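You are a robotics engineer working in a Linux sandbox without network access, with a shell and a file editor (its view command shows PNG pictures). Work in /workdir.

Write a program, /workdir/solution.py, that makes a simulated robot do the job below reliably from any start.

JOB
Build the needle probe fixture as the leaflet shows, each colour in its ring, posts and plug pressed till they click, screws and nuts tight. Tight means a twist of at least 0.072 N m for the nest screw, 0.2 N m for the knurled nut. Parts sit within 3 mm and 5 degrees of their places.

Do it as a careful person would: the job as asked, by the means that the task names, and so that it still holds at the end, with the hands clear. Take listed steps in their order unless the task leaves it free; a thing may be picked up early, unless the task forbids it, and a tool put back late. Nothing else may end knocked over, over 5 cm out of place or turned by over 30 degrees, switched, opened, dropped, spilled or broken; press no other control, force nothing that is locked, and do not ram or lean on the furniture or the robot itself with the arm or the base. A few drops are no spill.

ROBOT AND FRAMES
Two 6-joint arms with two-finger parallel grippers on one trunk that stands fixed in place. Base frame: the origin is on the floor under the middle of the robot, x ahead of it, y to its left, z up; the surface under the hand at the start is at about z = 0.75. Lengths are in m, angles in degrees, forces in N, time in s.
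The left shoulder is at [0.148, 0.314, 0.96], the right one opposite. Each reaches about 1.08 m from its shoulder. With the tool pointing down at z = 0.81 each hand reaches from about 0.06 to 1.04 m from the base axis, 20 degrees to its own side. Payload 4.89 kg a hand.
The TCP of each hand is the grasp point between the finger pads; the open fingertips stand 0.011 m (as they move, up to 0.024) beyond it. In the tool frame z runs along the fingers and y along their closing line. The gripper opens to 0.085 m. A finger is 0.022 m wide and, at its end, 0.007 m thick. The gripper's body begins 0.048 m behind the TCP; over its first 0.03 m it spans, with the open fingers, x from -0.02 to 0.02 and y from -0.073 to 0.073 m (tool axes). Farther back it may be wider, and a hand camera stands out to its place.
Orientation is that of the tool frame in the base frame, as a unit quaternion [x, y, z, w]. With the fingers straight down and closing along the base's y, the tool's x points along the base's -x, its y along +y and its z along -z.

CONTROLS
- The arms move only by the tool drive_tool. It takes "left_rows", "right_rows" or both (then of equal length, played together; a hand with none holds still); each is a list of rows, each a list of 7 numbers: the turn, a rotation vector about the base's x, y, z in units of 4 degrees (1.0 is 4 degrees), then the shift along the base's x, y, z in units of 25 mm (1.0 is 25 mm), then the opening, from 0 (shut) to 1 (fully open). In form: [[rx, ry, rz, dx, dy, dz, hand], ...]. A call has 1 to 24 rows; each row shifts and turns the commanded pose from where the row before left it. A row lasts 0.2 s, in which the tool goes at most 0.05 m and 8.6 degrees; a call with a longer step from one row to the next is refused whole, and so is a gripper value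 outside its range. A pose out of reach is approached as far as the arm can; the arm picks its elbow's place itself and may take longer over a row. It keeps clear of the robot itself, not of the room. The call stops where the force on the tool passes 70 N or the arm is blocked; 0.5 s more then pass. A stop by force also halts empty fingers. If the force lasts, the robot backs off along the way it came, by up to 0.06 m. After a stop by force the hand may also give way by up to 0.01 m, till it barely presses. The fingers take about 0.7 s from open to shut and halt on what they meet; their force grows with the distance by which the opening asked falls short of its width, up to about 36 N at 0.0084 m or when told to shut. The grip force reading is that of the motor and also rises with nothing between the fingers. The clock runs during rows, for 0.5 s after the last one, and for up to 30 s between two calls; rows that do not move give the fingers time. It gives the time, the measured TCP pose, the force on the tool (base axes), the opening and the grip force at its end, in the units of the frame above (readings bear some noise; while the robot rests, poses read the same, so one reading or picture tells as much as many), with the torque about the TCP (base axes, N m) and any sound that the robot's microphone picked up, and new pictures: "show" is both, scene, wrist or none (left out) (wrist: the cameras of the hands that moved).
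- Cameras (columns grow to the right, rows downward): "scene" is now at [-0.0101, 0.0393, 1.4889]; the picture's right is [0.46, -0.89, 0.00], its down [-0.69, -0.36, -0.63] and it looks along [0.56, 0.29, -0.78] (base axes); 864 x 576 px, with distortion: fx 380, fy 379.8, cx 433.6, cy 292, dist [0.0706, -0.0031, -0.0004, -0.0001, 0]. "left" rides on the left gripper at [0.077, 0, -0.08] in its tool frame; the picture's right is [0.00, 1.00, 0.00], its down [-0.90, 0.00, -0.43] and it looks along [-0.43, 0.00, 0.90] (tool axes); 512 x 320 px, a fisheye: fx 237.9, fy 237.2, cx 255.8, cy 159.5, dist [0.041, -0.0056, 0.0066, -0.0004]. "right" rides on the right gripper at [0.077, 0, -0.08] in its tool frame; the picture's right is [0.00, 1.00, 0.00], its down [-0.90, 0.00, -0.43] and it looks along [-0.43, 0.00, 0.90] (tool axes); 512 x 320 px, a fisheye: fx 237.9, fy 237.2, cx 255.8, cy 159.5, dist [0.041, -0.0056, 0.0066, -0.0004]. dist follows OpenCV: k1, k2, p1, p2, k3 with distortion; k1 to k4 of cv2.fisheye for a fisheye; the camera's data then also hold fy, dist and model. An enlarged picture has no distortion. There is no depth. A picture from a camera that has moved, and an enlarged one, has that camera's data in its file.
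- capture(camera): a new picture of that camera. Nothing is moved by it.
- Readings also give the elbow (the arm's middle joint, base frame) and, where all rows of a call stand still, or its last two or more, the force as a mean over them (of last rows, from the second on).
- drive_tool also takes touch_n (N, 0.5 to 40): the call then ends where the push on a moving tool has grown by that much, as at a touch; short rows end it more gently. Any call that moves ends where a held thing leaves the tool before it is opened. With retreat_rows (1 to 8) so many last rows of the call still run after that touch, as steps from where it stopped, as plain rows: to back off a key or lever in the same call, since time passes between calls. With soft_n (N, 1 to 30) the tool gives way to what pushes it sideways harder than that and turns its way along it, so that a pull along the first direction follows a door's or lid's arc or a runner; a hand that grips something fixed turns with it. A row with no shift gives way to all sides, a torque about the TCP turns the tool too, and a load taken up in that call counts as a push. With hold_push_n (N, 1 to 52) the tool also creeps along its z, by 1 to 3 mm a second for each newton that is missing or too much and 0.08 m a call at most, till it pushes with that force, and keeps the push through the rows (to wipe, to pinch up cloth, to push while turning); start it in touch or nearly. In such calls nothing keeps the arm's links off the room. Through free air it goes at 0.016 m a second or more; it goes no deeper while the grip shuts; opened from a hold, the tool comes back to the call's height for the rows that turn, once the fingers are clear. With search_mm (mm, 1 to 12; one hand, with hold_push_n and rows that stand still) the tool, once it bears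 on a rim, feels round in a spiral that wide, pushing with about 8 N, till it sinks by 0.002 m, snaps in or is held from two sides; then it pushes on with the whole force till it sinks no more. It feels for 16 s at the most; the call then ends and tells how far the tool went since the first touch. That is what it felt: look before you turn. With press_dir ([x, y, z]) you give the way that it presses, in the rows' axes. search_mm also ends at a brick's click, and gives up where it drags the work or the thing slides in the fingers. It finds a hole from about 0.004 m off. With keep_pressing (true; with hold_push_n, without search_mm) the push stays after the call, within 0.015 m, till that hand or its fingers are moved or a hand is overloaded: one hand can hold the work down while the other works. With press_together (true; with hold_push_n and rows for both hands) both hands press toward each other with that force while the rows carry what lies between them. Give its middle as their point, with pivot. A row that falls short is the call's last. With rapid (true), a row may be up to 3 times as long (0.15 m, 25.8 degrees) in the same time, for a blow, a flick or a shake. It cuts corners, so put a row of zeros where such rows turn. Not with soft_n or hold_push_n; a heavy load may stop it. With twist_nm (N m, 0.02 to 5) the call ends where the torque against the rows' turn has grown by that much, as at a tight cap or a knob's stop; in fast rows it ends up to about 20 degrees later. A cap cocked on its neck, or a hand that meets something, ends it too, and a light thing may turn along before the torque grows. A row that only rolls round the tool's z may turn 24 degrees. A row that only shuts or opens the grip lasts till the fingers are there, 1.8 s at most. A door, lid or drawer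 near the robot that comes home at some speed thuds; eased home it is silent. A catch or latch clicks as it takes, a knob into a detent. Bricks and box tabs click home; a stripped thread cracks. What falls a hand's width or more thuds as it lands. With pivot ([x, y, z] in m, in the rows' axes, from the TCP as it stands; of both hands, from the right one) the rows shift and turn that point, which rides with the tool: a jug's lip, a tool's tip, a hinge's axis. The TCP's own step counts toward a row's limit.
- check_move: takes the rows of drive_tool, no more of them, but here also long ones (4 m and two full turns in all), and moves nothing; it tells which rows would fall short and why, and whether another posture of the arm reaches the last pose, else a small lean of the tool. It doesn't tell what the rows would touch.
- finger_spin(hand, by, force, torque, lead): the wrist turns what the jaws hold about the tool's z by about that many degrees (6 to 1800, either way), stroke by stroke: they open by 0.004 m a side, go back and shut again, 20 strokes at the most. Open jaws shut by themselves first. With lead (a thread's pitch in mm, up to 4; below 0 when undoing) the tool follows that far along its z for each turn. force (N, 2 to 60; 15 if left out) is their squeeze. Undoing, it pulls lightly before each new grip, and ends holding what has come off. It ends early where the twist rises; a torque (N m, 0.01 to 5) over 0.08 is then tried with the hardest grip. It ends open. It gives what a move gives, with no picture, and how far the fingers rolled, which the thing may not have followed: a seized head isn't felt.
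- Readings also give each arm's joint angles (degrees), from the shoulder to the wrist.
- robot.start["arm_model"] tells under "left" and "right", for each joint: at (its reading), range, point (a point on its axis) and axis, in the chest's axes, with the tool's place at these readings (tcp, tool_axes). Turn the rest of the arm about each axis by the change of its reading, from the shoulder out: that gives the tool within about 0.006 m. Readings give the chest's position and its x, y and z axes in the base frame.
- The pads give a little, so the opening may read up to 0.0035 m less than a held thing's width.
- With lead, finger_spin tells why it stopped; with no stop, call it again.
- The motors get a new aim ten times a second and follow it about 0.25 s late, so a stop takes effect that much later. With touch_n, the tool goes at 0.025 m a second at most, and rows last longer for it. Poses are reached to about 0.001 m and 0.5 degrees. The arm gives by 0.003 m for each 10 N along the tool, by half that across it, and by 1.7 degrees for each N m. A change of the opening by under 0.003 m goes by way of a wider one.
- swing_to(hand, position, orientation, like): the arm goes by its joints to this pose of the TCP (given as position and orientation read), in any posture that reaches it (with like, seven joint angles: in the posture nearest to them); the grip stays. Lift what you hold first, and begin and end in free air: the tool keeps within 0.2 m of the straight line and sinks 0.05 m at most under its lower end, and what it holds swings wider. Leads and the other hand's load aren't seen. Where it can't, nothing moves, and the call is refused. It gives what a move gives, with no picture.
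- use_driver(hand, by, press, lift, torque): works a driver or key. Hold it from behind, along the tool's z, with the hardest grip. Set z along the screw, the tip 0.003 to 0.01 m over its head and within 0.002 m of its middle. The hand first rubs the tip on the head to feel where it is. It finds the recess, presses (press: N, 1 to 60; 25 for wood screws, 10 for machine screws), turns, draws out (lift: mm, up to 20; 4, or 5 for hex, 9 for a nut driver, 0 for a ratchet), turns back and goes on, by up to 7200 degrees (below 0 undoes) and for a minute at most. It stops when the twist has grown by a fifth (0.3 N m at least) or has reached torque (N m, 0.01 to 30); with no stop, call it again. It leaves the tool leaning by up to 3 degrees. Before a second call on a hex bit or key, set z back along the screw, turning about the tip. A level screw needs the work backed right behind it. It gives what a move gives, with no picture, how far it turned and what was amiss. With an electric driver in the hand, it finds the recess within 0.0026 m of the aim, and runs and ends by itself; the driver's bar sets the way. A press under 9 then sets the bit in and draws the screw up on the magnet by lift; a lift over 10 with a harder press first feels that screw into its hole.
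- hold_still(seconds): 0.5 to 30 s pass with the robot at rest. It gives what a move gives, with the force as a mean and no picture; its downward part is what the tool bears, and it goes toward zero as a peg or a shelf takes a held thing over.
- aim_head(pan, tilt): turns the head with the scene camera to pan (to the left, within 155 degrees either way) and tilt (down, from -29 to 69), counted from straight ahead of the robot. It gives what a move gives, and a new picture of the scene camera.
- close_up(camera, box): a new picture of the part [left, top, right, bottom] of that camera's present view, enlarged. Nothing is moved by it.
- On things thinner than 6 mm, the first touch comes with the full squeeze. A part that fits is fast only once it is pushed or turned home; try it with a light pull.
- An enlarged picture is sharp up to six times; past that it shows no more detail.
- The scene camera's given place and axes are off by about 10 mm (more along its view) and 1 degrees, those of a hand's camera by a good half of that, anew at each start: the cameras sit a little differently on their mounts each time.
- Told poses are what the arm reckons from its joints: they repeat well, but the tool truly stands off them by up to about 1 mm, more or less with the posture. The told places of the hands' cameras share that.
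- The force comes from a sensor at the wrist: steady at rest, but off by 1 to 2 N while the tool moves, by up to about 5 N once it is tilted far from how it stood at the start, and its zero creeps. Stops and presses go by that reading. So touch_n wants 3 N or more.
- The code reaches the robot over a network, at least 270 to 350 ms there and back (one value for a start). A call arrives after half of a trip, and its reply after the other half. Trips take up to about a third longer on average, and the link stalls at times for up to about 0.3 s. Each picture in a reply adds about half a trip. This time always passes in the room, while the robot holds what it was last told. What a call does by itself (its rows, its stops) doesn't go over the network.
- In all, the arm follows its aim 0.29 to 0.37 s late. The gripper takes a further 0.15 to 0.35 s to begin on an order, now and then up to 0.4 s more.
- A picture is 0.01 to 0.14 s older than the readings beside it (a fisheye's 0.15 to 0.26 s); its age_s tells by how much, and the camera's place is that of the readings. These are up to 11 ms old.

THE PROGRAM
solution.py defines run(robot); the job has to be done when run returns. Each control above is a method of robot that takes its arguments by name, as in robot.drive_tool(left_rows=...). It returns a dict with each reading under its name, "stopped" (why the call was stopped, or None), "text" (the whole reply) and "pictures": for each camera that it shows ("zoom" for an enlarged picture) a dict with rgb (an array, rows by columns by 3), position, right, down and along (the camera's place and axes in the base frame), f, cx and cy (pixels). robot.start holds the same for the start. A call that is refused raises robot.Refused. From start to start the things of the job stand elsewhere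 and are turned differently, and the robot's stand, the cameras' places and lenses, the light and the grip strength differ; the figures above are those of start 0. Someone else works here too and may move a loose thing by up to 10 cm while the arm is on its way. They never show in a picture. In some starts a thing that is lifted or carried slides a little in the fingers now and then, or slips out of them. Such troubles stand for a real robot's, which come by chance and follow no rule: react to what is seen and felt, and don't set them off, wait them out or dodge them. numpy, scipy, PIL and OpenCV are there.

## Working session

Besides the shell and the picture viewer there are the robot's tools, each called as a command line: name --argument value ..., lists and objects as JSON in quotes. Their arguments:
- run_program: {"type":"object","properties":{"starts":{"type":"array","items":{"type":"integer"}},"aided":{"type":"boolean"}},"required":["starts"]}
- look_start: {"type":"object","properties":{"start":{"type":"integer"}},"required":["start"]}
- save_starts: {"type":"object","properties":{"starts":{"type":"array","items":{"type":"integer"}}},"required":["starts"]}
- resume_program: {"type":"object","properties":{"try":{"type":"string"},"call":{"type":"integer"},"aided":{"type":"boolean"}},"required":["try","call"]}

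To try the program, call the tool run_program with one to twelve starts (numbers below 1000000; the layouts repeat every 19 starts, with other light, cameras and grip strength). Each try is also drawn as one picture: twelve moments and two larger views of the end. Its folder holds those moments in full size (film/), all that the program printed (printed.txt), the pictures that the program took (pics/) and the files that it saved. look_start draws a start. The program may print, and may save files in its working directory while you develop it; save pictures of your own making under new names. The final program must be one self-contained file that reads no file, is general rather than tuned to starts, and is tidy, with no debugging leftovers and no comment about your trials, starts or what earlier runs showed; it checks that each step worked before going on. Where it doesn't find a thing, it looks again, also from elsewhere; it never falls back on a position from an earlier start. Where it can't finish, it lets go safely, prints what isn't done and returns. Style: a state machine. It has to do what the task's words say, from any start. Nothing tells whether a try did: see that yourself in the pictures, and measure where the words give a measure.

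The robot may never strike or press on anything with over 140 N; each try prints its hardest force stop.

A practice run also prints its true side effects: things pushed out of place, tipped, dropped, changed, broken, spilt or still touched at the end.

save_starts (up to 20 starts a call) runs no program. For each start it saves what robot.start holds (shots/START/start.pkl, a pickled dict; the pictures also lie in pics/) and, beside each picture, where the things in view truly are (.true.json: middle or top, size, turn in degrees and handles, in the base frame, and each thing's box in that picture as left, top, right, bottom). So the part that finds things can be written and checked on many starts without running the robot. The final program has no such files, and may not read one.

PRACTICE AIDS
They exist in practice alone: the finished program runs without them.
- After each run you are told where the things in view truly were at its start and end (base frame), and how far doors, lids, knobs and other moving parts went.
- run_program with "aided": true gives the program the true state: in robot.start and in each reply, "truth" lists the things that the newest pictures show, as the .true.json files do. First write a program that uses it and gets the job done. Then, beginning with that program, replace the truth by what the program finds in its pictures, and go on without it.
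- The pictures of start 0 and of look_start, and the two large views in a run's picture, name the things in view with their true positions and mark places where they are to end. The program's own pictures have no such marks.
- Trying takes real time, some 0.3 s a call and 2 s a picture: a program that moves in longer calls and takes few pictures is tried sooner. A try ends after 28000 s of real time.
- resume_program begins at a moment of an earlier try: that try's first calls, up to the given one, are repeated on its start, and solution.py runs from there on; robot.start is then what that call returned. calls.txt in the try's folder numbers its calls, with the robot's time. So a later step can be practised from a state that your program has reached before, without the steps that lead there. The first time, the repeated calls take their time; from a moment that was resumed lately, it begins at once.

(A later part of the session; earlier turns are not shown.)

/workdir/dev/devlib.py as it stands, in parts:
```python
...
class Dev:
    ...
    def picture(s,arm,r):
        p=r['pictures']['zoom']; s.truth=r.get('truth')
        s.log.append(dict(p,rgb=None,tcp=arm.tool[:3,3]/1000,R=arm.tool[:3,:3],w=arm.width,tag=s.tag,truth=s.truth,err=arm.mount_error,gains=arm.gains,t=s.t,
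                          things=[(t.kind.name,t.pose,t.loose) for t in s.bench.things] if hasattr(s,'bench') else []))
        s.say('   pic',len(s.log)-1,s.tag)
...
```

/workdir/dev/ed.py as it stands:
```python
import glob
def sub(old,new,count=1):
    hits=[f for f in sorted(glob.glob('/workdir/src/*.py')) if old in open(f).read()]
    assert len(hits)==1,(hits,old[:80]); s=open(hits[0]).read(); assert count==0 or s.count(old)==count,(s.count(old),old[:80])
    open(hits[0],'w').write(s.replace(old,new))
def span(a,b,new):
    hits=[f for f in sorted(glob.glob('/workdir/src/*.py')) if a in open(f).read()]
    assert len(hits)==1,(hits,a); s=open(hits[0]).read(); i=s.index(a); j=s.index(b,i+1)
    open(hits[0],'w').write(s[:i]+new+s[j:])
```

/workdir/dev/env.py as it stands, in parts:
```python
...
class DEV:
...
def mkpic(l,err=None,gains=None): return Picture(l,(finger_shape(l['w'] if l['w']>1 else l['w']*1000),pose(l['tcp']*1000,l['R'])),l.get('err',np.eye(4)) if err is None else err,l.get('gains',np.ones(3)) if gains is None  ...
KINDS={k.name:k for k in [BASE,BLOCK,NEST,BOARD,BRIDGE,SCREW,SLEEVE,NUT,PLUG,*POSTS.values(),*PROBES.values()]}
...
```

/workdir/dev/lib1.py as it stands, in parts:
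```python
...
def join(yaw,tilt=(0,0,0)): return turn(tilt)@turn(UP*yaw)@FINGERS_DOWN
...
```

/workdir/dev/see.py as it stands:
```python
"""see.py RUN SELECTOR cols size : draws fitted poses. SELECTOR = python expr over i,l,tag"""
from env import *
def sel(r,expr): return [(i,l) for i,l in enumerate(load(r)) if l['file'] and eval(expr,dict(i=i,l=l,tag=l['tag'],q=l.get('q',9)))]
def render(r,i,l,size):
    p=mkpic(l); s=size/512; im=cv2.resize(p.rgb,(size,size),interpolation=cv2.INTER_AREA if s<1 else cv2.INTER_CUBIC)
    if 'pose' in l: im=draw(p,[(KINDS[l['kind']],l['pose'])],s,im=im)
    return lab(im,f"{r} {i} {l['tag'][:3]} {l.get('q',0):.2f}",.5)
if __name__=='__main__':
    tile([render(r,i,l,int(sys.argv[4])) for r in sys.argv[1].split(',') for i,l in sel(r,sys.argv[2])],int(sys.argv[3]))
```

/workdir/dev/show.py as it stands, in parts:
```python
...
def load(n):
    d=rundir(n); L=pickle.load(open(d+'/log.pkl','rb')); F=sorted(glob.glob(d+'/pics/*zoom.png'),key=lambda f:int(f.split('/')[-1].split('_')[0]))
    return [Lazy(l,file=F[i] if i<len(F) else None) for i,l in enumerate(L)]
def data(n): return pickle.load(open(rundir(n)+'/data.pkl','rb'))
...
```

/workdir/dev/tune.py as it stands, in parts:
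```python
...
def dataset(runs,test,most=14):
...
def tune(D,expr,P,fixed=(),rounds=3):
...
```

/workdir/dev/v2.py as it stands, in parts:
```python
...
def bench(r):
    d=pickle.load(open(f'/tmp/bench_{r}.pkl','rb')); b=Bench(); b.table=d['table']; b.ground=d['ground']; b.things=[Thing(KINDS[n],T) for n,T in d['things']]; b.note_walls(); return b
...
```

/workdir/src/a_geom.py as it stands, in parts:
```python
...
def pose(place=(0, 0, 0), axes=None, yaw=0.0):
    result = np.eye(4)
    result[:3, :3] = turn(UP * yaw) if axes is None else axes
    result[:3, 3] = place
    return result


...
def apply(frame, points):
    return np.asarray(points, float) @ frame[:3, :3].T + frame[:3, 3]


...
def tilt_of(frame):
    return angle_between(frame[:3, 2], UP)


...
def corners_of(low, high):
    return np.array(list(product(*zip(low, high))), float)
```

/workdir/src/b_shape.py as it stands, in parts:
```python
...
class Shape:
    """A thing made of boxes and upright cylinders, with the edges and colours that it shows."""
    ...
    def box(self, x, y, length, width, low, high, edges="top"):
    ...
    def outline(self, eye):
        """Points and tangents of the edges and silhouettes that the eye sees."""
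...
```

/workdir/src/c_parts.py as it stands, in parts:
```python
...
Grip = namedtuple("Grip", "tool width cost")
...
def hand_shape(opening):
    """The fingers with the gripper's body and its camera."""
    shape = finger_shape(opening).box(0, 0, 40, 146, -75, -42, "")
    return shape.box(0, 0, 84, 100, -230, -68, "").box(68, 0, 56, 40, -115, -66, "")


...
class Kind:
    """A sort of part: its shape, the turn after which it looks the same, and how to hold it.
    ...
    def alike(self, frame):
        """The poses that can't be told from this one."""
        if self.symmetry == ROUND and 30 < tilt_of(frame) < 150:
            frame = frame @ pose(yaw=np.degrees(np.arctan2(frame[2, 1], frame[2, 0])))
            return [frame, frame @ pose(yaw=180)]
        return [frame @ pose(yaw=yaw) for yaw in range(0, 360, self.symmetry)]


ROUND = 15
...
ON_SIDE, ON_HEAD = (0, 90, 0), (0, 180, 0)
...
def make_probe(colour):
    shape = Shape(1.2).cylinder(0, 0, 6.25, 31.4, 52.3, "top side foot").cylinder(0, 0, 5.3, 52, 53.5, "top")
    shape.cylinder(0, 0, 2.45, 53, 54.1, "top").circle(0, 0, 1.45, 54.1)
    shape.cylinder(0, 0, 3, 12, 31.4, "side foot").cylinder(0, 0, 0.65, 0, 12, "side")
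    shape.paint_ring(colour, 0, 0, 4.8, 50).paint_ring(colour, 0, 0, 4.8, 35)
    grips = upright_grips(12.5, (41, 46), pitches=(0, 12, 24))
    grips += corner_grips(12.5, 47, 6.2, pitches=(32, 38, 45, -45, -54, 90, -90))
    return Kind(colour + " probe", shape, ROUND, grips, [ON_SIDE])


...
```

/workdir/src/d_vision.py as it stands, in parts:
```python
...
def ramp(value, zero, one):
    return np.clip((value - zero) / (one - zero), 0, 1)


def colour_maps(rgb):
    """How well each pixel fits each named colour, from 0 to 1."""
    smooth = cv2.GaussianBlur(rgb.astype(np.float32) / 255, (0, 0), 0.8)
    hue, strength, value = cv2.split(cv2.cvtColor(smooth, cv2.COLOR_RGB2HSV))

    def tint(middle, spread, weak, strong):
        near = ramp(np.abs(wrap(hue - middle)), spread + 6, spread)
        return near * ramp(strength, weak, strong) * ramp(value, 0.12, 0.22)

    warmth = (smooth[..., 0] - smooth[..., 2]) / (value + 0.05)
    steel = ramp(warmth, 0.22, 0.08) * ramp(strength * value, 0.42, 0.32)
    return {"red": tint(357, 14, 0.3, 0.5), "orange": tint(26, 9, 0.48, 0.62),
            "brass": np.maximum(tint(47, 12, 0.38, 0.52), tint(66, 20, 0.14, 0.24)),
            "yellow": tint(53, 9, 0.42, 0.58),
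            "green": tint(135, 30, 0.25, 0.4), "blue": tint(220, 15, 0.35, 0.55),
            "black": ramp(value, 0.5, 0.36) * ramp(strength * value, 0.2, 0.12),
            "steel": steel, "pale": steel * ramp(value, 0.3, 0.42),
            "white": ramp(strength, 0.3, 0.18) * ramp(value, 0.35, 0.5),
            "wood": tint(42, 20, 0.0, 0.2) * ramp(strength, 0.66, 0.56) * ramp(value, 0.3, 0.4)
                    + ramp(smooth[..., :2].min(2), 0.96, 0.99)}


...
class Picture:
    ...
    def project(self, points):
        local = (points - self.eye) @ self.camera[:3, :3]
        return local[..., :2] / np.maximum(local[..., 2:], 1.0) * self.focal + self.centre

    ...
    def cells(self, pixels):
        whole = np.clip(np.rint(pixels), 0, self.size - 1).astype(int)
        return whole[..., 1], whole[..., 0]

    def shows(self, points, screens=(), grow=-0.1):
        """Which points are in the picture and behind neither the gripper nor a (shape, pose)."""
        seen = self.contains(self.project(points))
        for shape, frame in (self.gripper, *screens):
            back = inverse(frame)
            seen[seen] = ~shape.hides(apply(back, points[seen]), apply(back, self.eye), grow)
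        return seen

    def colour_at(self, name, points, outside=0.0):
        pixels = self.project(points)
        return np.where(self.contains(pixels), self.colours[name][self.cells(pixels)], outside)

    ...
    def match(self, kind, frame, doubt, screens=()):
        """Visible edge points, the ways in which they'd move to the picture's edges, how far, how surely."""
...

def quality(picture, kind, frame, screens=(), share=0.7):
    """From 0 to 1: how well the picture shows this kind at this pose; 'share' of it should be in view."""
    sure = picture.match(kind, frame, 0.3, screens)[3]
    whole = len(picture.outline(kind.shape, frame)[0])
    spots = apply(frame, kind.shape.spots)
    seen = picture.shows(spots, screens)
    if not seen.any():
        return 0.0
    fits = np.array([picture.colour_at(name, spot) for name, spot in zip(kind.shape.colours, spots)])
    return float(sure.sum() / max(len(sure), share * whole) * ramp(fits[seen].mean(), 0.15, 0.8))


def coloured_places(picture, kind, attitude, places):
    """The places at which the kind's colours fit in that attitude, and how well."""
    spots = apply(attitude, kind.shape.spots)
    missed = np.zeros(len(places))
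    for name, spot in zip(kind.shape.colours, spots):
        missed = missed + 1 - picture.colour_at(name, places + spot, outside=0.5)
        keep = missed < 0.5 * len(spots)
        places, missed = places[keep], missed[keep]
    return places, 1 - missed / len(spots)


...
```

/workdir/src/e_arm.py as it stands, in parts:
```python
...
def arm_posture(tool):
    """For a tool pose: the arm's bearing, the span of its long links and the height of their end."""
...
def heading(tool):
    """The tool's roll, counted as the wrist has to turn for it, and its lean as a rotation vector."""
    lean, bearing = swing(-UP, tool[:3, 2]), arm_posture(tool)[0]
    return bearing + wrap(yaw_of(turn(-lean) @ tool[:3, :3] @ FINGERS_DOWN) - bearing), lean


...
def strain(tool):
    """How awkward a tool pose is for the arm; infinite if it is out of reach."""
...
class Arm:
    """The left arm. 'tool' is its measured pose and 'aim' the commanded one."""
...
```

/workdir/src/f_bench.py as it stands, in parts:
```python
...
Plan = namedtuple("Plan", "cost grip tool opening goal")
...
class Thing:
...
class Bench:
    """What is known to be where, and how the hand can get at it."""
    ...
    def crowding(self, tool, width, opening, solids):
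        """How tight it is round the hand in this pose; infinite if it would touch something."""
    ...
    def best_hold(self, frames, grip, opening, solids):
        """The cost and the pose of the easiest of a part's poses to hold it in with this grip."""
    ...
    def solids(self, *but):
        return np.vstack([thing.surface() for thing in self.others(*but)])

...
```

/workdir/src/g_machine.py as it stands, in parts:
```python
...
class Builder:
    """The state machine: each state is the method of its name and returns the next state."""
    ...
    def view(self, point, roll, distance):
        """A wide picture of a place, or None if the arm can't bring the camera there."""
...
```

```bash
cd /workdir/dev; cat show.py | head -40; cat > col1.py <<'EOF'
from env import *
DEV.quiet=True
# colour of the visible spots, by kind and stage
rows=[]
for r in ['18_3','18_7','18_11','18_18']:
    for i,l in enumerate(load(r)):
        if not l['file'] or 'pose' not in l or l['kind'] in ('base','bridge','board','nest'): continue
        k=KINDS[l['kind']]; p=mkpic(l); T=l['pose']
        if l['tag'][:3]=='PLA': T=l['guess']
        sp=apply(T,k.shape.spots); s=p.shows(sp)
        if not s.any(): continue
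        rgb=np.minimum(p.rgb*l['gains'],255)[p.cells(p.project(sp[s]))]; m=np.median(rgb,0)
        h,sa,v=cv2.cvtColor((m/255).astype(np.float32)[None,None],cv2.COLOR_RGB2HSV)[0,0]
        rows.append((k.name,l['tag'][:3],r,i,f"h{h:.0f} s{sa:.2f} v{v:.2f} fit {p.colour_at(k.shape.colours[0],sp[s]).mean():.2f}"))
import itertools
for key,g in itertools.groupby(sorted(rows),lambda x:x[:2]):
    g=list(g); g.sort(key=lambda x:x[4][-4:]); print(key,len(g),' | '.join(f'{x[2]}:{x[3]} {x[4]}' for x in g[:3]))
EOF
python3 col1.py
```

```text
import pickle,sys,glob,numpy as np,cv2
def tile(ims,cols,out='/tmp/a.png',size=None):
    if size: ims=[cv2.resize(i,(size,int(size*i.shape[0]/i.shape[1])),interpolation=cv2.INTER_AREA if size<i.shape[1] else cv2.INTER_CUBIC) for i in ims]
    h=max(i.shape[0] for i in ims); w=max(i.shape[1] for i in ims)
    rows=(len(ims)+cols-1)//cols
    W=np.zeros((h*rows,w*cols,3),np.uint8)
    for j,i in enumerate(ims): W[j//cols*h:j//cols*h+i.shape[0],j%cols*w:j%cols*w+i.shape[1]]=i
    cv2.imwrite(out,W[...,::-1])
def lab(im,t,s=0.6):
    im=np.ascontiguousarray(im).copy(); cv2.putText(im,str(t),(3,int(26*s)),0,s,(255,0,255),2 if s>0.5 else 1); return im
def rundir(n):
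    n=str(n); a,_,b=n.partition('_')
    return sorted(glob.glob(f'/workdir/runs/{int(a):03d}_'+('start'+b.replace('start','') if b else '*')))[0]
class Lazy(dict):
    def __getitem__(s,k):
        if k=='rgb' and dict.get(s,'rgb') is None: return cv2.imread(s['file'])[...,::-1].copy()
        return dict.__getitem__(s,k)
def load(n):
    d=rundir(n); L=pickle.load(open(d+'/log.pkl','rb')); F=sorted(glob.glob(d+'/pics/*zoom.png'),key=lambda f:int(f.split('/')[-1].split('_')[0]))
    return [Lazy(l,file=F[i] if i<len(F) else None) for i,l in enumerate(L)]
def data(n): return pickle.load(open(rundir(n)+'/data.pkl','rb'))
if __name__=='__main__':
    L=load(sys.argv[1]); idx=eval(sys.argv[2]) if sys.argv[2]!='all' else range(len(L))
    tile([lab(L[i]['rgb'],f"{i} {L[i]['tag']}") for i in idx],int(sys.argv[3]),size=int(sys.argv[4]))
('black post', 'APP') 2 18_3:100 h230 s0.20 v0.24 fit 0.92 | 18_11:101 h230 s0.21 v0.20 fit 0.99
('black post', 'CHE') 1 18_3:103 h226 s0.17 v0.21 fit 1.00
('black post', 'PLA') 2 18_11:102 h345 s0.12 v0.16 fit 0.99 | 18_3:101 h232 s0.30 v0.18 fit 1.00
('black probe', 'APP') 8 18_11:103 h29 s0.25 v0.65 fit 0.00 | 18_11:105 h340 s0.10 v0.20 fit 0.85 | 18_7:74 h225 s0.27 v0.15 fit 0.96
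('black probe', 'CHE') 2 18_7:79 h227 s0.51 v0.18 fit 0.99 | 18_3:63 h222 s0.49 v0.16 fit 1.00
('black probe', 'PLA') 11 18_11:75 h338 s0.12 v0.15 fit 1.00 | 18_11:77 h332 s0.04 v0.16 fit 1.00 | 18_11:79 h270 s0.06 v0.13 fit 1.00
('green probe', 'APP') 4 18_7:80 h149 s0.79 v0.47 fit 0.98 | 18_3:64 h142 s0.71 v0.56 fit 1.00 | 18_3:88 h142 s0.68 v0.51 fit 1.00
('green probe', 'CHE') 4 18_3:91 h145 s0.75 v0.49 fit 0.92 | 18_7:85 h152 s0.76 v0.46 fit 0.92 | 18_7:146 h147 s0.70 v0.50 fit 0.92
('green probe', 'PLA') 8 18_7:81 h136 s0.58 v0.27 fit 0.76 | 18_7:83 h136 s0.60 v0.35 fit 0.79 | 18_3:65 h137 s0.68 v0.38 fit 0.88
('nut', 'APP') 7 18_11:64 h58 s0.33 v0.32 fit 0.96 | 18_3:44 h45 s0.55 v0.46 fit 0.96 | 18_3:51 h43 s0.54 v0.55 fit 0.97
('nut', 'CHE') 12 18_11:68 h55 s0.36 v0.36 fit 0.83 | 18_11:73 h57 s0.34 v0.35 fit 0.83 | 18_3:49 h51 s0.42 v0.40 fit 0.83
('nut', 'PLA') 6 18_11:70 h57 s0.37 v0.34 fit 0.95 | 18_11:65 h59 s0.34 v0.31 fit 0.98 | 18_3:52 h52 s0.43 v0.39 fit 0.99
('plug', 'APP') 1 18_3:96 h24 s0.78 v0.97 fit 1.00
('plug', 'CHE') 1 18_3:99 h23 s0.78 v0.73 fit 1.00
('plug', 'PLA') 1 18_3:97 h21 s0.77 v0.60 fit 0.82
('red post', 'APP') 1 18_3:104 h355 s0.74 v0.71 fit 1.00
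('red post', 'CHE') 1 18_3:115 h355 s0.73 v0.64 fit 1.00
('red post', 'PLA') 5 18_3:105 h341 s0.64 v0.33 fit 0.67 | 18_3:109 h350 s0.66 v0.38 fit 0.67 | 18_3:113 h344 s0.60 v0.36 fit 0.72
('red post', 'REV') 1 18_3:118 h353 s0.78 v0.60 fit 1.00
('red probe', 'APP') 4 18_7:86 h350 s0.79 v0.58 fit 0.96 | 18_3:68 h355 s0.77 v0.71 fit 1.00 | 18_3:76 h355 s0.78 v0.62 fit 1.00
('red probe', 'CHE') 4 18_7:113 h353 s0.76 v0.60 fit 0.86 | 18_3:81 h354 s0.76 v0.57 fit 0.89 | 18_7:95 h351 s0.82 v0.56 fit 0.92
('red probe', 'PLA') 10 18_3:77 h358 s0.68 v0.49 fit 0.76 | 18_7:111 h358 s0.71 v0.46 fit 0.78 | 18_3:79 h0 s0.68 v0.41 fit 0.79
('screw', 'APP') 8 18_11:21 h212 s0.24 v0.47 fit 0.80 | 18_18:16 h202 s0.13 v0.41 fit 0.80 | 18_18:21 h124 s0.09 v0.46 fit 0.80
('screw', 'CHE') 17 18_11:19 h228 s0.25 v0.45 fit 1.00 | 18_11:20 h222 s0.32 v0.60 fit 1.00 | 18_11:24 h220 s0.42 v0.49 fit 1.00
('screw', 'PLA') 8 18_11:17 h217 s0.21 v0.31 fit 1.00 | 18_11:22 h221 s0.48 v0.24 fit 1.00 | 18_18:17 h215 s0.38 v0.17 fit 1.00
('sleeve', 'APP') 15 18_18:34 h221 s0.22 v0.53 fit 0.47 | 18_18:36 h221 s0.23 v0.62 fit 0.47 | 18_18:47 h224 s0.15 v0.63 fit 0.79
('sleeve', 'CHE') 7 18_18:33 h231 s0.10 v0.55 fit 0.86 | 18_3:35 h219 s0.08 v0.67 fit 0.87 | 18_11:55 h237 s0.08 v0.66 fit 0.90
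('sleeve', 'PLA') 13 18_11:48 h282 s0.06 v0.41 fit 0.49 | 18_11:40 h261 s0.03 v0.48 fit 0.61 | 18_11:44 h289 s0.03 v0.48 fit 0.62
('white probe', 'APP') 10 18_7:156 h28 s0.07 v0.29 fit 0.36 | 18_7:151 h229 s0.07 v0.69 fit 0.96 | 18_3:92 h344 s0.00 v0.86 fit 1.00
('white probe', 'CHE') 1 18_3:95 h222 s0.06 v0.84 fit 0.92
('white probe', 'PLA') 10 18_7:159 h192 s0.05 v0.30 fit 0.20 | 18_7:167 h19 s0.15 v0.30 fit 0.20 | 18_7:161 h219 s0.08 v0.32 fit 0.23
('yellow probe', 'APP') 5 18_3:72 h47 s0.80 v0.93 fit 1.00 | 18_3:82 h47 s0.82 v0.88 fit 1.00 | 18_7:96 h50 s0.80 v0.73 fit 1.00
('yellow probe', 'CHE') 4 18_3:87 h48 s0.80 v0.84 fit 0.92 | 18_7:105 h52 s0.80 v0.60 fit 0.92 | 18_7:136 h49 s0.80 v0.79 fit 0.92
('yellow probe', 'PLA') 17 18_7:99 h46 s0.77 v0.52 fit 0.84 | 18_7:101 h45 s0.78 v0.50 fit 0.85 | 18_7:103 h44 s0.80 v0.55 fit 0.87
```

```bash
cd /workdir/dev; python3 see.py 18_7 "i in (151,152,156,159,74,75)" 3 400; cp /tmp/a.png /tmp/b.png;  python3 see.py 18_18 "i in range(34,46)" 4 380
```

```text
(no output)
```

View /tmp/b.png

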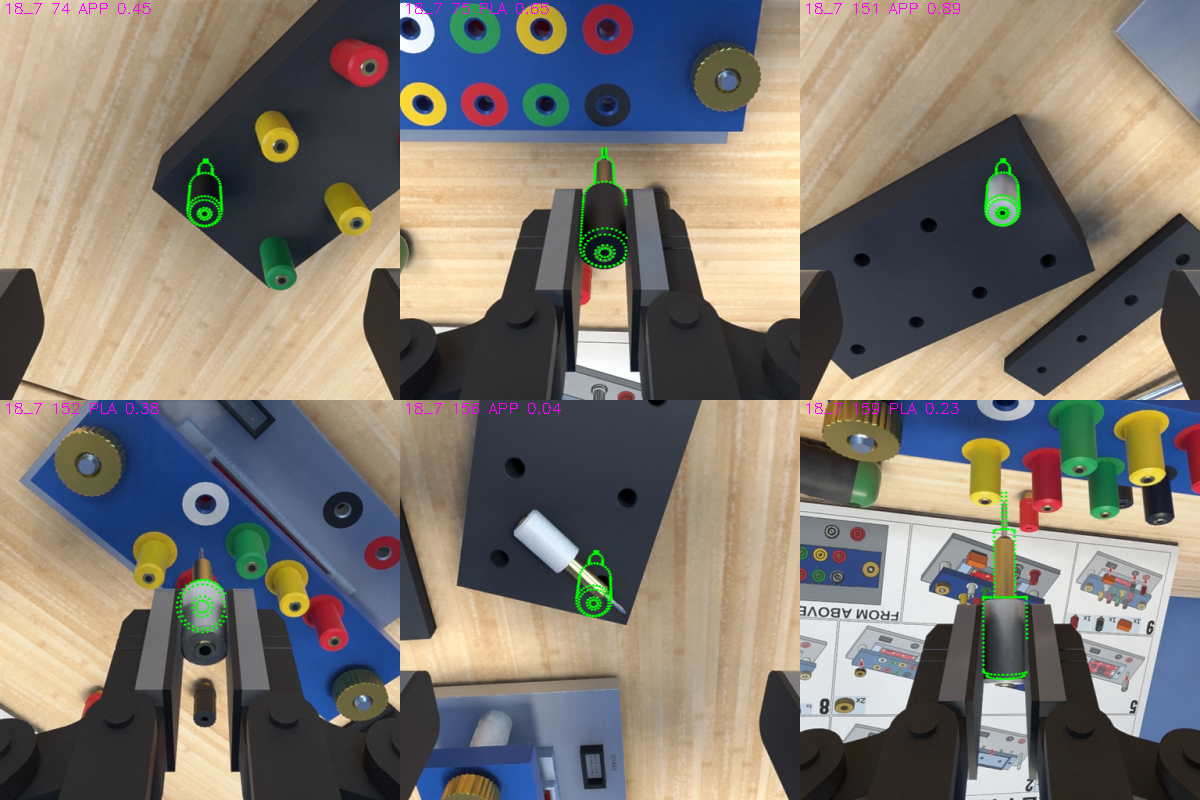

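View /tmp/a.png

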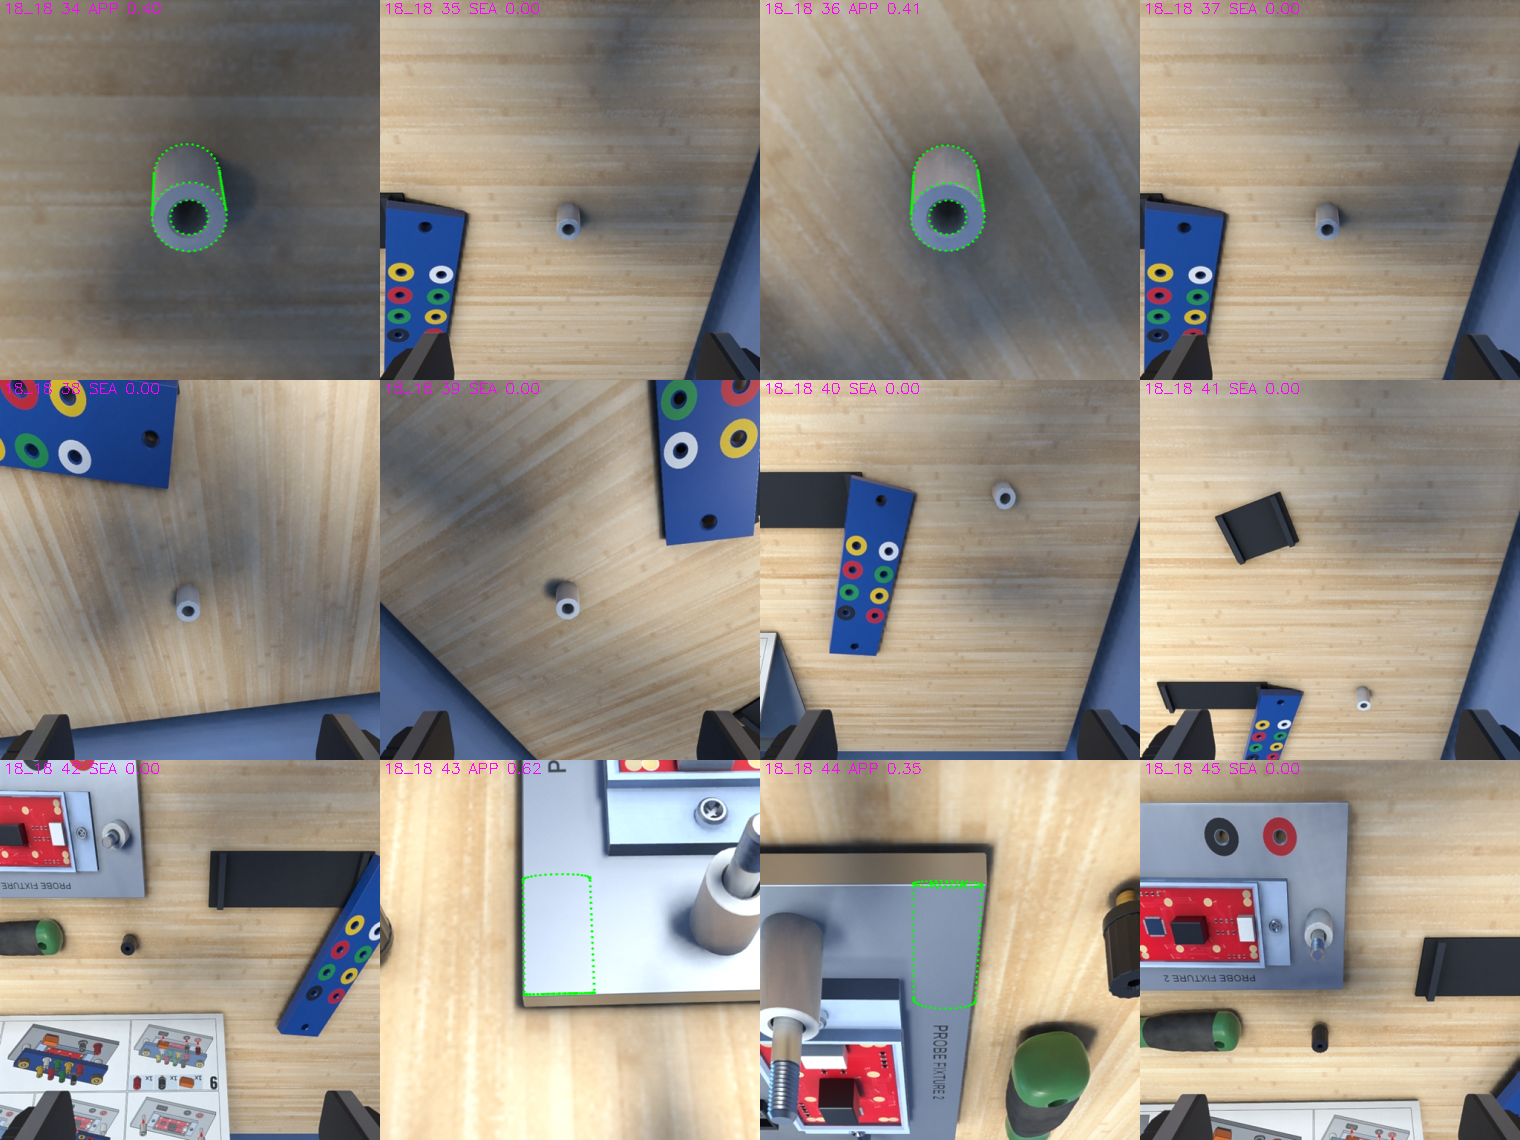

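```bash
cd /workdir/dev; cat >> env.py <<'EOF'
import zlib
def snap(r,t,state=None):
    "a Builder (without robot) as it stood at that time"
    sn=[s for s in data(r)['snaps'] if state is None or s[1]==state]; s=min(sn,key=lambda s:abs(s[0]-t)); d=pickle.loads(zlib.decompress(s[3]))
    b=Builder.__new__(Builder); b.bench=Bench(); b.arm=Arm.__new__(Arm)
    vars(b).update(d['b']); vars(b.bench).update(d['bench']); vars(b.arm).update(d['arm'])
    ts=b.bench.things=[Thing(KINDS[n],p) for n,p,_ in d['things']]
    for t,x in zip(ts,d['things']): t.loose=x[2]
    b.thing=None if d['thing'] is None else ts[d['thing']]; b.fitted={n:ts[i] for n,i in d['fitted'].items()}
    b.plan=d['plan'] and Plan(d['plan'][0],Grip(*d['plan'][1]),*d['plan'][2:]); b.t=s[0]
    return b
EOF
grep -v '      \. ' ../runs/018_start11/trace.txt | awk '$1>1750' | cut -c1-220 | grep -v -E 'steady|  base ' | head -90;  grep -v '      \. ' ../runs/018_start7/trace.txt | tail -60 | cut -c1-220 | grep -v -E 'steady|  base '
```

```text
1751 PUT_BACK 9 black probe
1751 put back black probe
1761 CHOOSE 9 black probe
1761 APPROACH 9 black probe
1761   plan 1.08 aside False tool [587.8  76.1 821.1] -54.19 [ 0. -0.  0.] goal 0.34 [ 0. -0.  0.]
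1766    pic 87 APPROACH black probe
1766   seen 0.11 [-2.7 -1.1  0.   0.   0.   0. ]
1766 CHOOSE 9 black probe
1766 SEARCH 9 black probe
1770    pic 88 SEARCH black probe
1770   disc black probe [(0.57, [455.0, -30.0, 751.0], 87, True), (0.56, [455.0, -29.0, 753.0], 87, True), (0.38, [696.0, 123.0, 759.0], 92, True), (0.35, [703.0, 157.0, 750.0], 81, True), (0.29, [699.0, 138.0, 756.0], 9
1770 CHOOSE 9 black probe
1770 APPROACH 9 black probe
1770 no plan black probe [455.1 -29.9 751.2] 87.01
1770 CHOOSE 9 black probe
1770 SEARCH 9 black probe
1800    pic 89 SEARCH black probe
1800   disc black probe [(0.64, [455.0, -27.0, 757.0], 95, True), (0.55, [456.0, -29.0, 750.0], 83, True), (0.43, [525.0, 22.0, 751.0], 86, True), (0.43, [524.0, 21.0, 751.0], 84, True), (0.31, [619.0, 54.0, 750.0], 0, T
1800 CHOOSE 9 black probe
1800 APPROACH 9 black probe
1800 no plan black probe [455.5 -27.2 756.6] 94.66
1800 CHOOSE 9 black probe
1800 SEARCH 9 black probe
1820    pic 90 SEARCH black probe
1820   disc black probe [(0.62, [456.0, -28.0, 754.0], 92, False), (0.57, [456.0, -29.0, 752.0], 87, False), (0.44, [524.0, 21.0, 750.0], 83, False), (0.43, [525.0, 21.0, 750.0], 86, False), (0.31, [619.0, 54.0, 750.0], 
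1843    pic 91 SEARCH black probe
1843   disc black probe [(0.59, [455.0, -28.0, 755.0], 91, False), (0.42, [456.0, -30.0, 750.0], 80, False), (0.34, [522.0, 24.0, 751.0], 87, False), (0.33, [588.0, 61.0, 751.0], 81, False), (0.23, [703.0, 70.0, 753.0], 
1862    pic 92 SEARCH black probe
1862   disc black probe [(0.54, [455.0, -30.0, 753.0], 89, False), (0.5, [453.0, -28.0, 759.0], 97, False), (0.34, [524.0, 21.0, 751.0], 84, False), (0.31, [522.0, 23.0, 751.0], 82, False), (0.24, [565.0, 74.0, 750.0], 0
1875    pic 93 SEARCH black probe
1875   disc black probe [(0.71, [454.0, -29.0, 752.0], 87, False), (0.7, [455.0, -29.0, 753.0], 86, False), (0.45, [522.0, 22.0, 755.0], 92, False), (0.37, [522.0, 22.0, 747.0], 79, False), (0.32, [504.0, 8.0, 750.0], 0,
1885    pic 94 SEARCH black probe
1885   disc black probe [(0.62, [456.0, -29.0, 750.0], 84, False), (0.61, [456.0, -29.0, 751.0], 83, False), (0.41, [696.0, 159.0, 760.0], 96, True), (0.4, [701.0, 156.0, 755.0], 86, True), (0.32, [692.0, -254.0, 757.0],
1916    pic 95 SEARCH black probe
1916   disc black probe [(0.4, [700.0, 125.0, 755.0], 87, True), (0.4, [509.0, 418.0, 750.0], 0, True), (0.4, [696.0, 123.0, 759.0], 95, True), (0.4, [695.0, 158.0, 760.0], 94, True), (0.4, [695.0, 158.0, 760.0], 95, Tru
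1950    pic 96 SEARCH black probe
1950   disc black probe [(0.39, [701.0, 122.0, 764.0], 101, True), (0.32, [737.0, 123.0, 761.0], 94, True), (0.35, [964.0, 124.0, 761.0], 95, True), (0.22, [742.0, 136.0, 748.0], 77, True), (0.22, [739.0, 72.0, 757.0], 9
1971    pic 97 SEARCH black probe
1971   disc black probe [(0.31, [810.0, 163.0, 754.0], 86, True), (0.3, [805.0, 210.0, 759.0], 94, True), (0.29, [808.0, 207.0, 757.0], 89, True), (0.32, [701.0, 158.0, 765.0], 102, True), (0.27, [740.0, 124.0, 751.0], 8
1999    pic 98 SEARCH black probe
1999   disc black probe [(0.64, [509.0, 435.0, 750.0], 0, True), (0.48, [750.0, 657.0, 758.0], 93, True), (0.35, [747.0, 660.0, 761.0], 94, True), (0.34, [734.0, 568.0, 765.0], 103, True), (0.36, [698.0, 609.0, 748.0], 7
1999 CHOOSE 9 black probe
1999 APPROACH 9 black probe
1999   plan 0.28 aside False tool [509.5 435.1 815.1] -0.00 [ 0. -0.  0.] goal 0.34 [ 0. -0.  0.]
2030    pic 99 APPROACH black probe
2030   seen 0.37 [-1.3 -4.5  0.   0.   0.  -0. ]
2030 CHOOSE 9 black probe
2030 SEARCH 9 black probe
2033    pic 100 SEARCH black probe
2033   disc black probe [(0.57, [505.0, 431.0, 750.0], 0, True), (0.42, [753.0, 523.0, 747.0], 84, True), (0.32, [685.0, 566.0, 759.0], 92, True), (0.32, [684.0, 566.0, 760.0], 96, True), (0.33, [690.0, 534.0, 755.0], 88
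2033 CHOOSE 9 black probe
2033 APPROACH 9 black probe
2033   plan 1.35 aside True tool [518.6 430.9 788.1] -15.00 [ 0. -0.  0.] goal 0.00 [ 0. -0.  0.]
2048    pic 101 APPROACH black probe
2048   seen 0.47 [-0.2 -0.3  0.   0.   0.  -0. ]
2048 GRASP 9 black probe
2061 PLACE 9 black probe
2063    pic 102 PLACE black probe
2063   in hand black post 0.60 [-0.4  0.4  0.   0.1 -0.1  0. ]
2072   seat black post 0.20
2076 CHOOSE 9 black probe
2076 APPROACH 9 black probe
2076   plan 0.78 aside False tool [504.6 430.7 815.1] -45.00 [ 0. -0.  0.] goal 0.34 [ 0. -0.  0.]
2079    pic 103 APPROACH black probe
2079   seen 0.00 [0.8 0.1 0.  0.  0.  0. ]
2079 CHOOSE 9 black probe
2079 SEARCH 9 black probe
2083    pic 104 SEARCH black probe
2083   disc black probe [(0.59, [438.0, 371.0, 750.0], 0, True), (0.37, [624.0, 266.0, 768.0], 80, True), (0.31, [686.0, 566.0, 759.0], 92, True), (0.31, [683.0, 565.0, 761.0], 98, True), (0.28, [704.0, 482.0, 751.0], 81
2083 CHOOSE 9 black probe
2083 APPROACH 9 black probe
2083   plan 0.28 aside False tool [437.9 370.7 815.1] 0.00 [ 0. -0.  0.] goal 0.34 [ 0. -0.  0.]
2096    pic 105 APPROACH black probe
2096   seen 0.12 [-3.1 -3.5  0.   0.   0.  -0. ]
2096 CHOOSE 9 black probe
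2096 SEARCH 9 black probe
2099    pic 106 SEARCH black probe
2099   disc black probe [(0.58, [431.0, 365.0, 750.0], 0, True), (0.45, [474.0, 365.0, 772.0], 71, True), (0.4, [393.0, 365.0, 801.0], 110, True), (0.24, [596.0, 146.0, 749.0], 78, False), (0.18, [603.0, 266.0, 767.0], 8
2099 CHOOSE 9 black probe
2322 put back white probe
2337 CHOOSE 16 white probe
2337 APPROACH 16 white probe
2337   plan 51.58 aside False tool [692.1 142.4 812.2] -49.75 [34.1 28.8 -0. ] goal 14.86 [ 11.5 -43.5   0. ]
2341    pic 162 APPROACH white probe
2341   seen 0.69 [ 0.8  1.3 -0.3  0.1  0.1 -0.8]
2341 no plan white probe [656.2 187.  791.3] 89.73
2341 CHOOSE 16 white probe
2341 SEARCH 16 white probe
2347    pic 163 SEARCH white probe
2347   disc white probe [(0.7, [656.0, 187.0, 792.0], 88, True), (0.7, [656.0, 187.0, 792.0], 88, True), (0.48, [712.0, 125.0, 785.0], 77, True), (0.47, [850.0, 129.0, 752.0], 85, True), (0.36, [830.0, 114.0, 760.0], 95,
2347 CHOOSE 16 white probe
2347 APPROACH 16 white probe
2347   plan 43.70 aside False tool [693.2 141.  812.6] -51.23 [39.  31.3 -0. ] goal 14.86 [  9.7 -36.7   0. ]
2381    pic 164 APPROACH white probe
2381   seen 0.69 [ 0.1 -0.4 -1.  -0.6 -0.5  0.7]
2381 GRASP 16 white probe
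2397 PLACE 16 white probe
2402    pic 165 PLACE white probe
2402   in hand white probe 0.39 [ -2.8  -0.6  -3.6   0.7 -12.8  -0.6]
2402    pic 166 PLACE white probe
2402 base moved [-0.5 -0.3  0.   0.   0.  -0.2]
2412   seat white probe 35.71
2414    pic 167 PLACE white probe
2414   in hand white probe 0.14 [12.1  0.4 -4.9  0.3 29.3 -0.2]
2414 PUT_BACK 16 white probe
2414 put back white probe
2429 CHOOSE 16 white probe
2429 APPROACH 16 white probe
2429   plan 52.04 aside False tool [693.7 141.3 812.4] -50.48 [37.9 31.3 -0. ] goal 14.64 [  9.6 -36.8   0. ]
2434    pic 168 APPROACH white probe
2434   seen 0.71 [0.8 1.8 2.9 4.5 3.7 0.1]
2434 no plan white probe [657.  188.5 793.5] 93.05
2434 CHOOSE 16 white probe
2434 SEARCH 16 white probe
2440    pic 169 SEARCH white probe
2440   disc white probe [(0.71, [657.0, 188.0, 793.0], 88, False), (0.71, [657.0, 188.0, 792.0], 88, False), (0.48, [713.0, 126.0, 785.0], 77, False), (0.47, [711.0, 122.0, 795.0], 92, False), (0.38, [845.0, 130.0, 752.0
2464    pic 170 SEARCH white probe
2464   disc white probe [(0.69, [659.0, 189.0, 788.0], 81, False), (0.64, [655.0, 186.0, 798.0], 97, False), (0.44, [713.0, 124.0, 789.0], 83, False), (0.43, [713.0, 125.0, 788.0], 82, False), (0.37, [663.0, 340.0, 757.0
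2496    pic 171 SEARCH white probe
2496   disc white probe [(0.77, [657.0, 187.0, 791.0], 88, False), (0.77, [656.0, 188.0, 792.0], 88, False), (0.31, [851.0, 151.0, 751.0], 85, True), (0.31, [852.0, 147.0, 748.0], 78, True), (0.26, [853.0, 134.0, 748.0],
2529    pic 172 SEARCH white probe
2529   disc white probe [(0.69, [658.0, 189.0, 797.0], 94, False), (0.69, [656.0, 187.0, 791.0], 86, False), (0.4, [714.0, 124.0, 797.0], 93, False), (0.3, [717.0, 254.0, 762.0], 79, True), (0.28, [718.0, 254.0, 766.0], 
2564    pic 173 SEARCH white probe
2564   disc white probe [(0.75, [659.0, 188.0, 791.0], 88, False), (0.76, [660.0, 188.0, 790.0], 88, False), (0.49, [713.0, 122.0, 793.0], 92, False), (0.49, [714.0, 126.0, 787.0], 80, False), (0.42, [652.0, 299.0, 775.0
2598    pic 174 SEARCH white probe
2598   disc white probe [(0.69, [658.0, 186.0, 786.0], 82, False), (0.67, [657.0, 187.0, 790.0], 84, False), (0.46, [934.0, 206.0, 752.0], 84, True), (0.42, [1079.0, 156.0, 758.0], 93, False), (0.4, [1014.0, 106.0, 756.0
2598 CHOOSE 16 white probe
2598 APPROACH 16 white probe
2598 no plan white probe [933.9 205.9 751.5] 83.66
2598 CHOOSE 16 white probe
2598 SEARCH 16 white probe
2631    pic 175 SEARCH white probe
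2631   disc white probe [(0.43, [934.0, 182.0, 757.0], 91, False), (0.41, [933.0, 186.0, 756.0], 92, True), (0.37, [946.0, 244.0, 743.0], 75, np.False_), (0.33, [949.0, 125.0, 749.0], 81, True), (0.32, [933.0, 128.0, 754
2652    pic 176 SEARCH white probe
2652   disc white probe [(0.69, [657.0, 188.0, 792.0], 88, False), (0.69, [657.0, 188.0, 793.0], 88, False), (0.43, [936.0, 205.0, 748.0], 79, False), (0.44, [930.0, 203.0, 755.0], 92, True), (0.47, [935.0, 218.0, 750.0]
2652 CHOOSE 16 white probe
```

```bash
cd /workdir/dev; tail -12 env.py | head -3; cat > p2.py <<'EOF'
from env import *
DEV.quiet=True
b=snap('18_11',1800,'APPROACH'); be=b.bench; th=b.thing; k=th.kind
print(b.t,k.name,th.pose[:3,3],th.pose[:3,2],tilt_of(th.pose),'table',be.table)
sol=be.solids(th)
for g in k.grips:
    out=[]
    for f in k.alike(th.pose):
        t=f@g.tool; h=heading(t)
        low=min(apply(t@pose((0,0,0)), corners_of(*box))[:, 2].min() for box in hand_shape(g.width).boxes)-be.table
        out.append(f"[roll {h[0]:.0f} lean {np.linalg.norm(h[1]):.0f} strain {strain(t):.1f} post {np.round(arm_posture(t))} low {low:.1f} crowd {be.crowding(t,g.width,g.width+7,sol):.1f}]")
    c,f=be.best_hold(k.alike(b.goal),g,g.width+5,sol)
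    print(f'pitch {180-tilt_of(g.tool):.0f} cost {g.cost:.1f}',*out,f'goal {c:.1f}')
EOF
python3 p2.py
```

```text
    return im
import zlib
def snap(r,t,state=None):
1799.6 black probe [455.5  -27.23 756.62] [ 0.82  0.57 -0.08] 94.6645905133906 table 749.795074971468
pitch 0 cost 0.0 [roll -145 lean 95 strain inf post [-12. 711. 831.] low -103.5 crowd inf] [roll 35 lean 95 strain inf post [-12. 711. 831.] low -59.1 crowd inf] goal 0.3
pitch 0 cost 2.0 [roll -145 lean 95 strain inf post [-11. 714. 831.] low -103.9 crowd inf] [roll 35 lean 95 strain inf post [-11. 714. 831.] low -59.5 crowd inf] goal 0.0
pitch 12 cost 2.4 [roll -145 lean 107 strain inf post [-12. 748. 774.] low -123.3 crowd inf] [roll 35 lean 83 strain inf post [-12. 674. 880.] low -31.9 crowd inf] goal 1.0
pitch 12 cost 4.4 [roll -145 lean 107 strain inf post [-12. 750. 773.] low -123.7 crowd inf] [roll 35 lean 83 strain inf post [-11. 677. 880.] low -32.3 crowd inf] goal 0.8
pitch 24 cost 4.8 [roll -145 lean 119 strain inf post [-13. 779. 707.] low -150.7 crowd inf] [roll 35 lean 71 strain 5.1 post [-12. 637. 925.] low -12.3 crowd inf] goal 1.8
pitch 24 cost 6.8 [roll -145 lean 119 strain inf post [-13. 781. 707.] low -151.1 crowd inf] [roll 35 lean 71 strain 5.1 post [-12. 640. 925.] low -12.7 crowd inf] goal 1.6
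pitch 32 cost 10.4 [roll -145 lean 127 strain inf post [-15. 797. 655.] low -186.7 crowd inf] [roll 35 lean 63 strain 4.6 post [-13. 611. 959.] low -1.7 crowd inf] goal 3.6
pitch 38 cost 11.6 [roll -145 lean 133 strain inf post [-16. 808. 625.] low -203.6 crowd inf] [roll 35 lean 57 strain 4.2 post [-14. 594. 974.] low -1.7 crowd inf] goal 6.2
pitch 45 cost 13.0 [roll -145 lean 140 strain inf post [-18. 817. 593.] low -220.5 crowd inf] [roll 35 lean 50 strain 3.7 post [-16. 576. 988.] low -1.7 crowd inf] goal 10.5
pitch 45 cost 13.0 [roll -145 lean 50 strain 4.9 post [-16. 576. 988.] low -8.0 crowd inf] [roll 35 lean 140 strain inf post [-18. 817. 593.] low -220.5 crowd inf] goal 9.4
pitch 54 cost 14.8 [roll -145 lean 41 strain 4.3 post [ -18.  554. 1003.] low -1.7 crowd inf] [roll 35 lean 149 strain inf post [-21. 826. 557.] low -237.1 crowd inf] goal inf
pitch 90 cost 22.0 [roll -145 lean 175 strain inf post [-33. 831. 489.] low -249.2 crowd inf] [roll 35 lean 5 strain 0.7 post [ -29.  497. 1017.] low -2.6 crowd inf] goal inf
pitch 90 cost 22.0 [roll -145 lean 5 strain 1.9 post [ -29.  497. 1017.] low -2.6 crowd inf] [roll 35 lean 175 strain inf post [-33. 831. 489.] low -249.2 crowd inf] goal inf
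```

```bash
cd /workdir/dev; cat > e1.py <<'EOF'
from ed import *
sub('''            "steel": steel, "pale": steel * ramp(value, 0.3, 0.42),
            "white": ramp(strength, 0.3, 0.18) * ramp(value, 0.35, 0.5),''','''            "steel": steel, "pale": steel * ramp(value, 0.3, 0.42),
            "white": np.maximum(steel, ramp(strength, 0.3, 0.18)) * ramp(value, 0.33, 0.46),''')
span('def quality(picture','def coloured_places','''def edge_quality(picture, kind, frame, screens=(), share=0.7):
    """From 0 to 1: how well the picture has the kind's edges at this pose; 'share' of them should be in view."""
    sure = picture.match(kind, frame, 0.3, screens)[3]
    return float(sure.sum() / max(len(sure), share * len(picture.outline(kind.shape, frame)[0])))


def colour_quality(picture, kind, frame, screens):
    """From 0 to 1: how well the picture has the kind's colours at this pose."""
    spots = apply(frame, kind.shape.spots)
    seen = picture.shows(spots, screens)
    fits = np.array([picture.colour_at(name, spot) for name, spot in zip(kind.shape.colours, spots)])
    return float(ramp(fits[seen].sum() / max(seen.sum(), 1), 0.15, 0.7))


def quality(picture, kind, frame, screens=()):
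    return edge_quality(picture, kind, frame, screens) * colour_quality(picture, kind, frame, screens)


''')
sub('''return Kind(colour + " probe", shape, ROUND, grips, [ON_SIDE])''','''return Kind(colour + " probe", shape, ROUND, grips, [ON_SIDE], grid=1.8)''')
EOF
python3 e1.py; cat >> tune.py <<'EOF'
    if w=='plug': tune(dataset(R,lambda n:'plug' in n),'Shape(1.5).box(0,0,a,b,z0,z1,"side foot").box(0,0,a2,b2,z1,z2,"top").box(0,0,a3,b3,0,z0,"side foot")',dict(a=31.7,b=13.9,z0=6,z1=22.8,a2=31,b2=13.2,z2=23.5,a3=24,b3=8))
EOF
python3 tune.py plug; python3 see.py 18_3 "l.get('kind') in ('plug','black post') or i==105" 4 400
```

```text
start 0.685
0.784 {'a': 31.7, 'b': 13.9, 'z0': 6, 'z1': 22.8, 'a2': 31.8, 'b2': 13.2, 'z2': 23.35, 'a3': 23.2, 'b3': 7.45}
0.809 {'a': 31.55, 'b': 13.9, 'z0': 5.94, 'z1': 22.8, 'a2': 31.8, 'b2': 13.11, 'z2': 23.41, 'a3': 23.35, 'b3': 7.15}
0.822 {'a': 31.55, 'b': 13.9, 'z0': 5.94, 'z1': 22.8, 'a2': 31.8, 'b2': 12.99, 'z2': 23.41, 'a3': 23.35, 'b3': 7.09}
```

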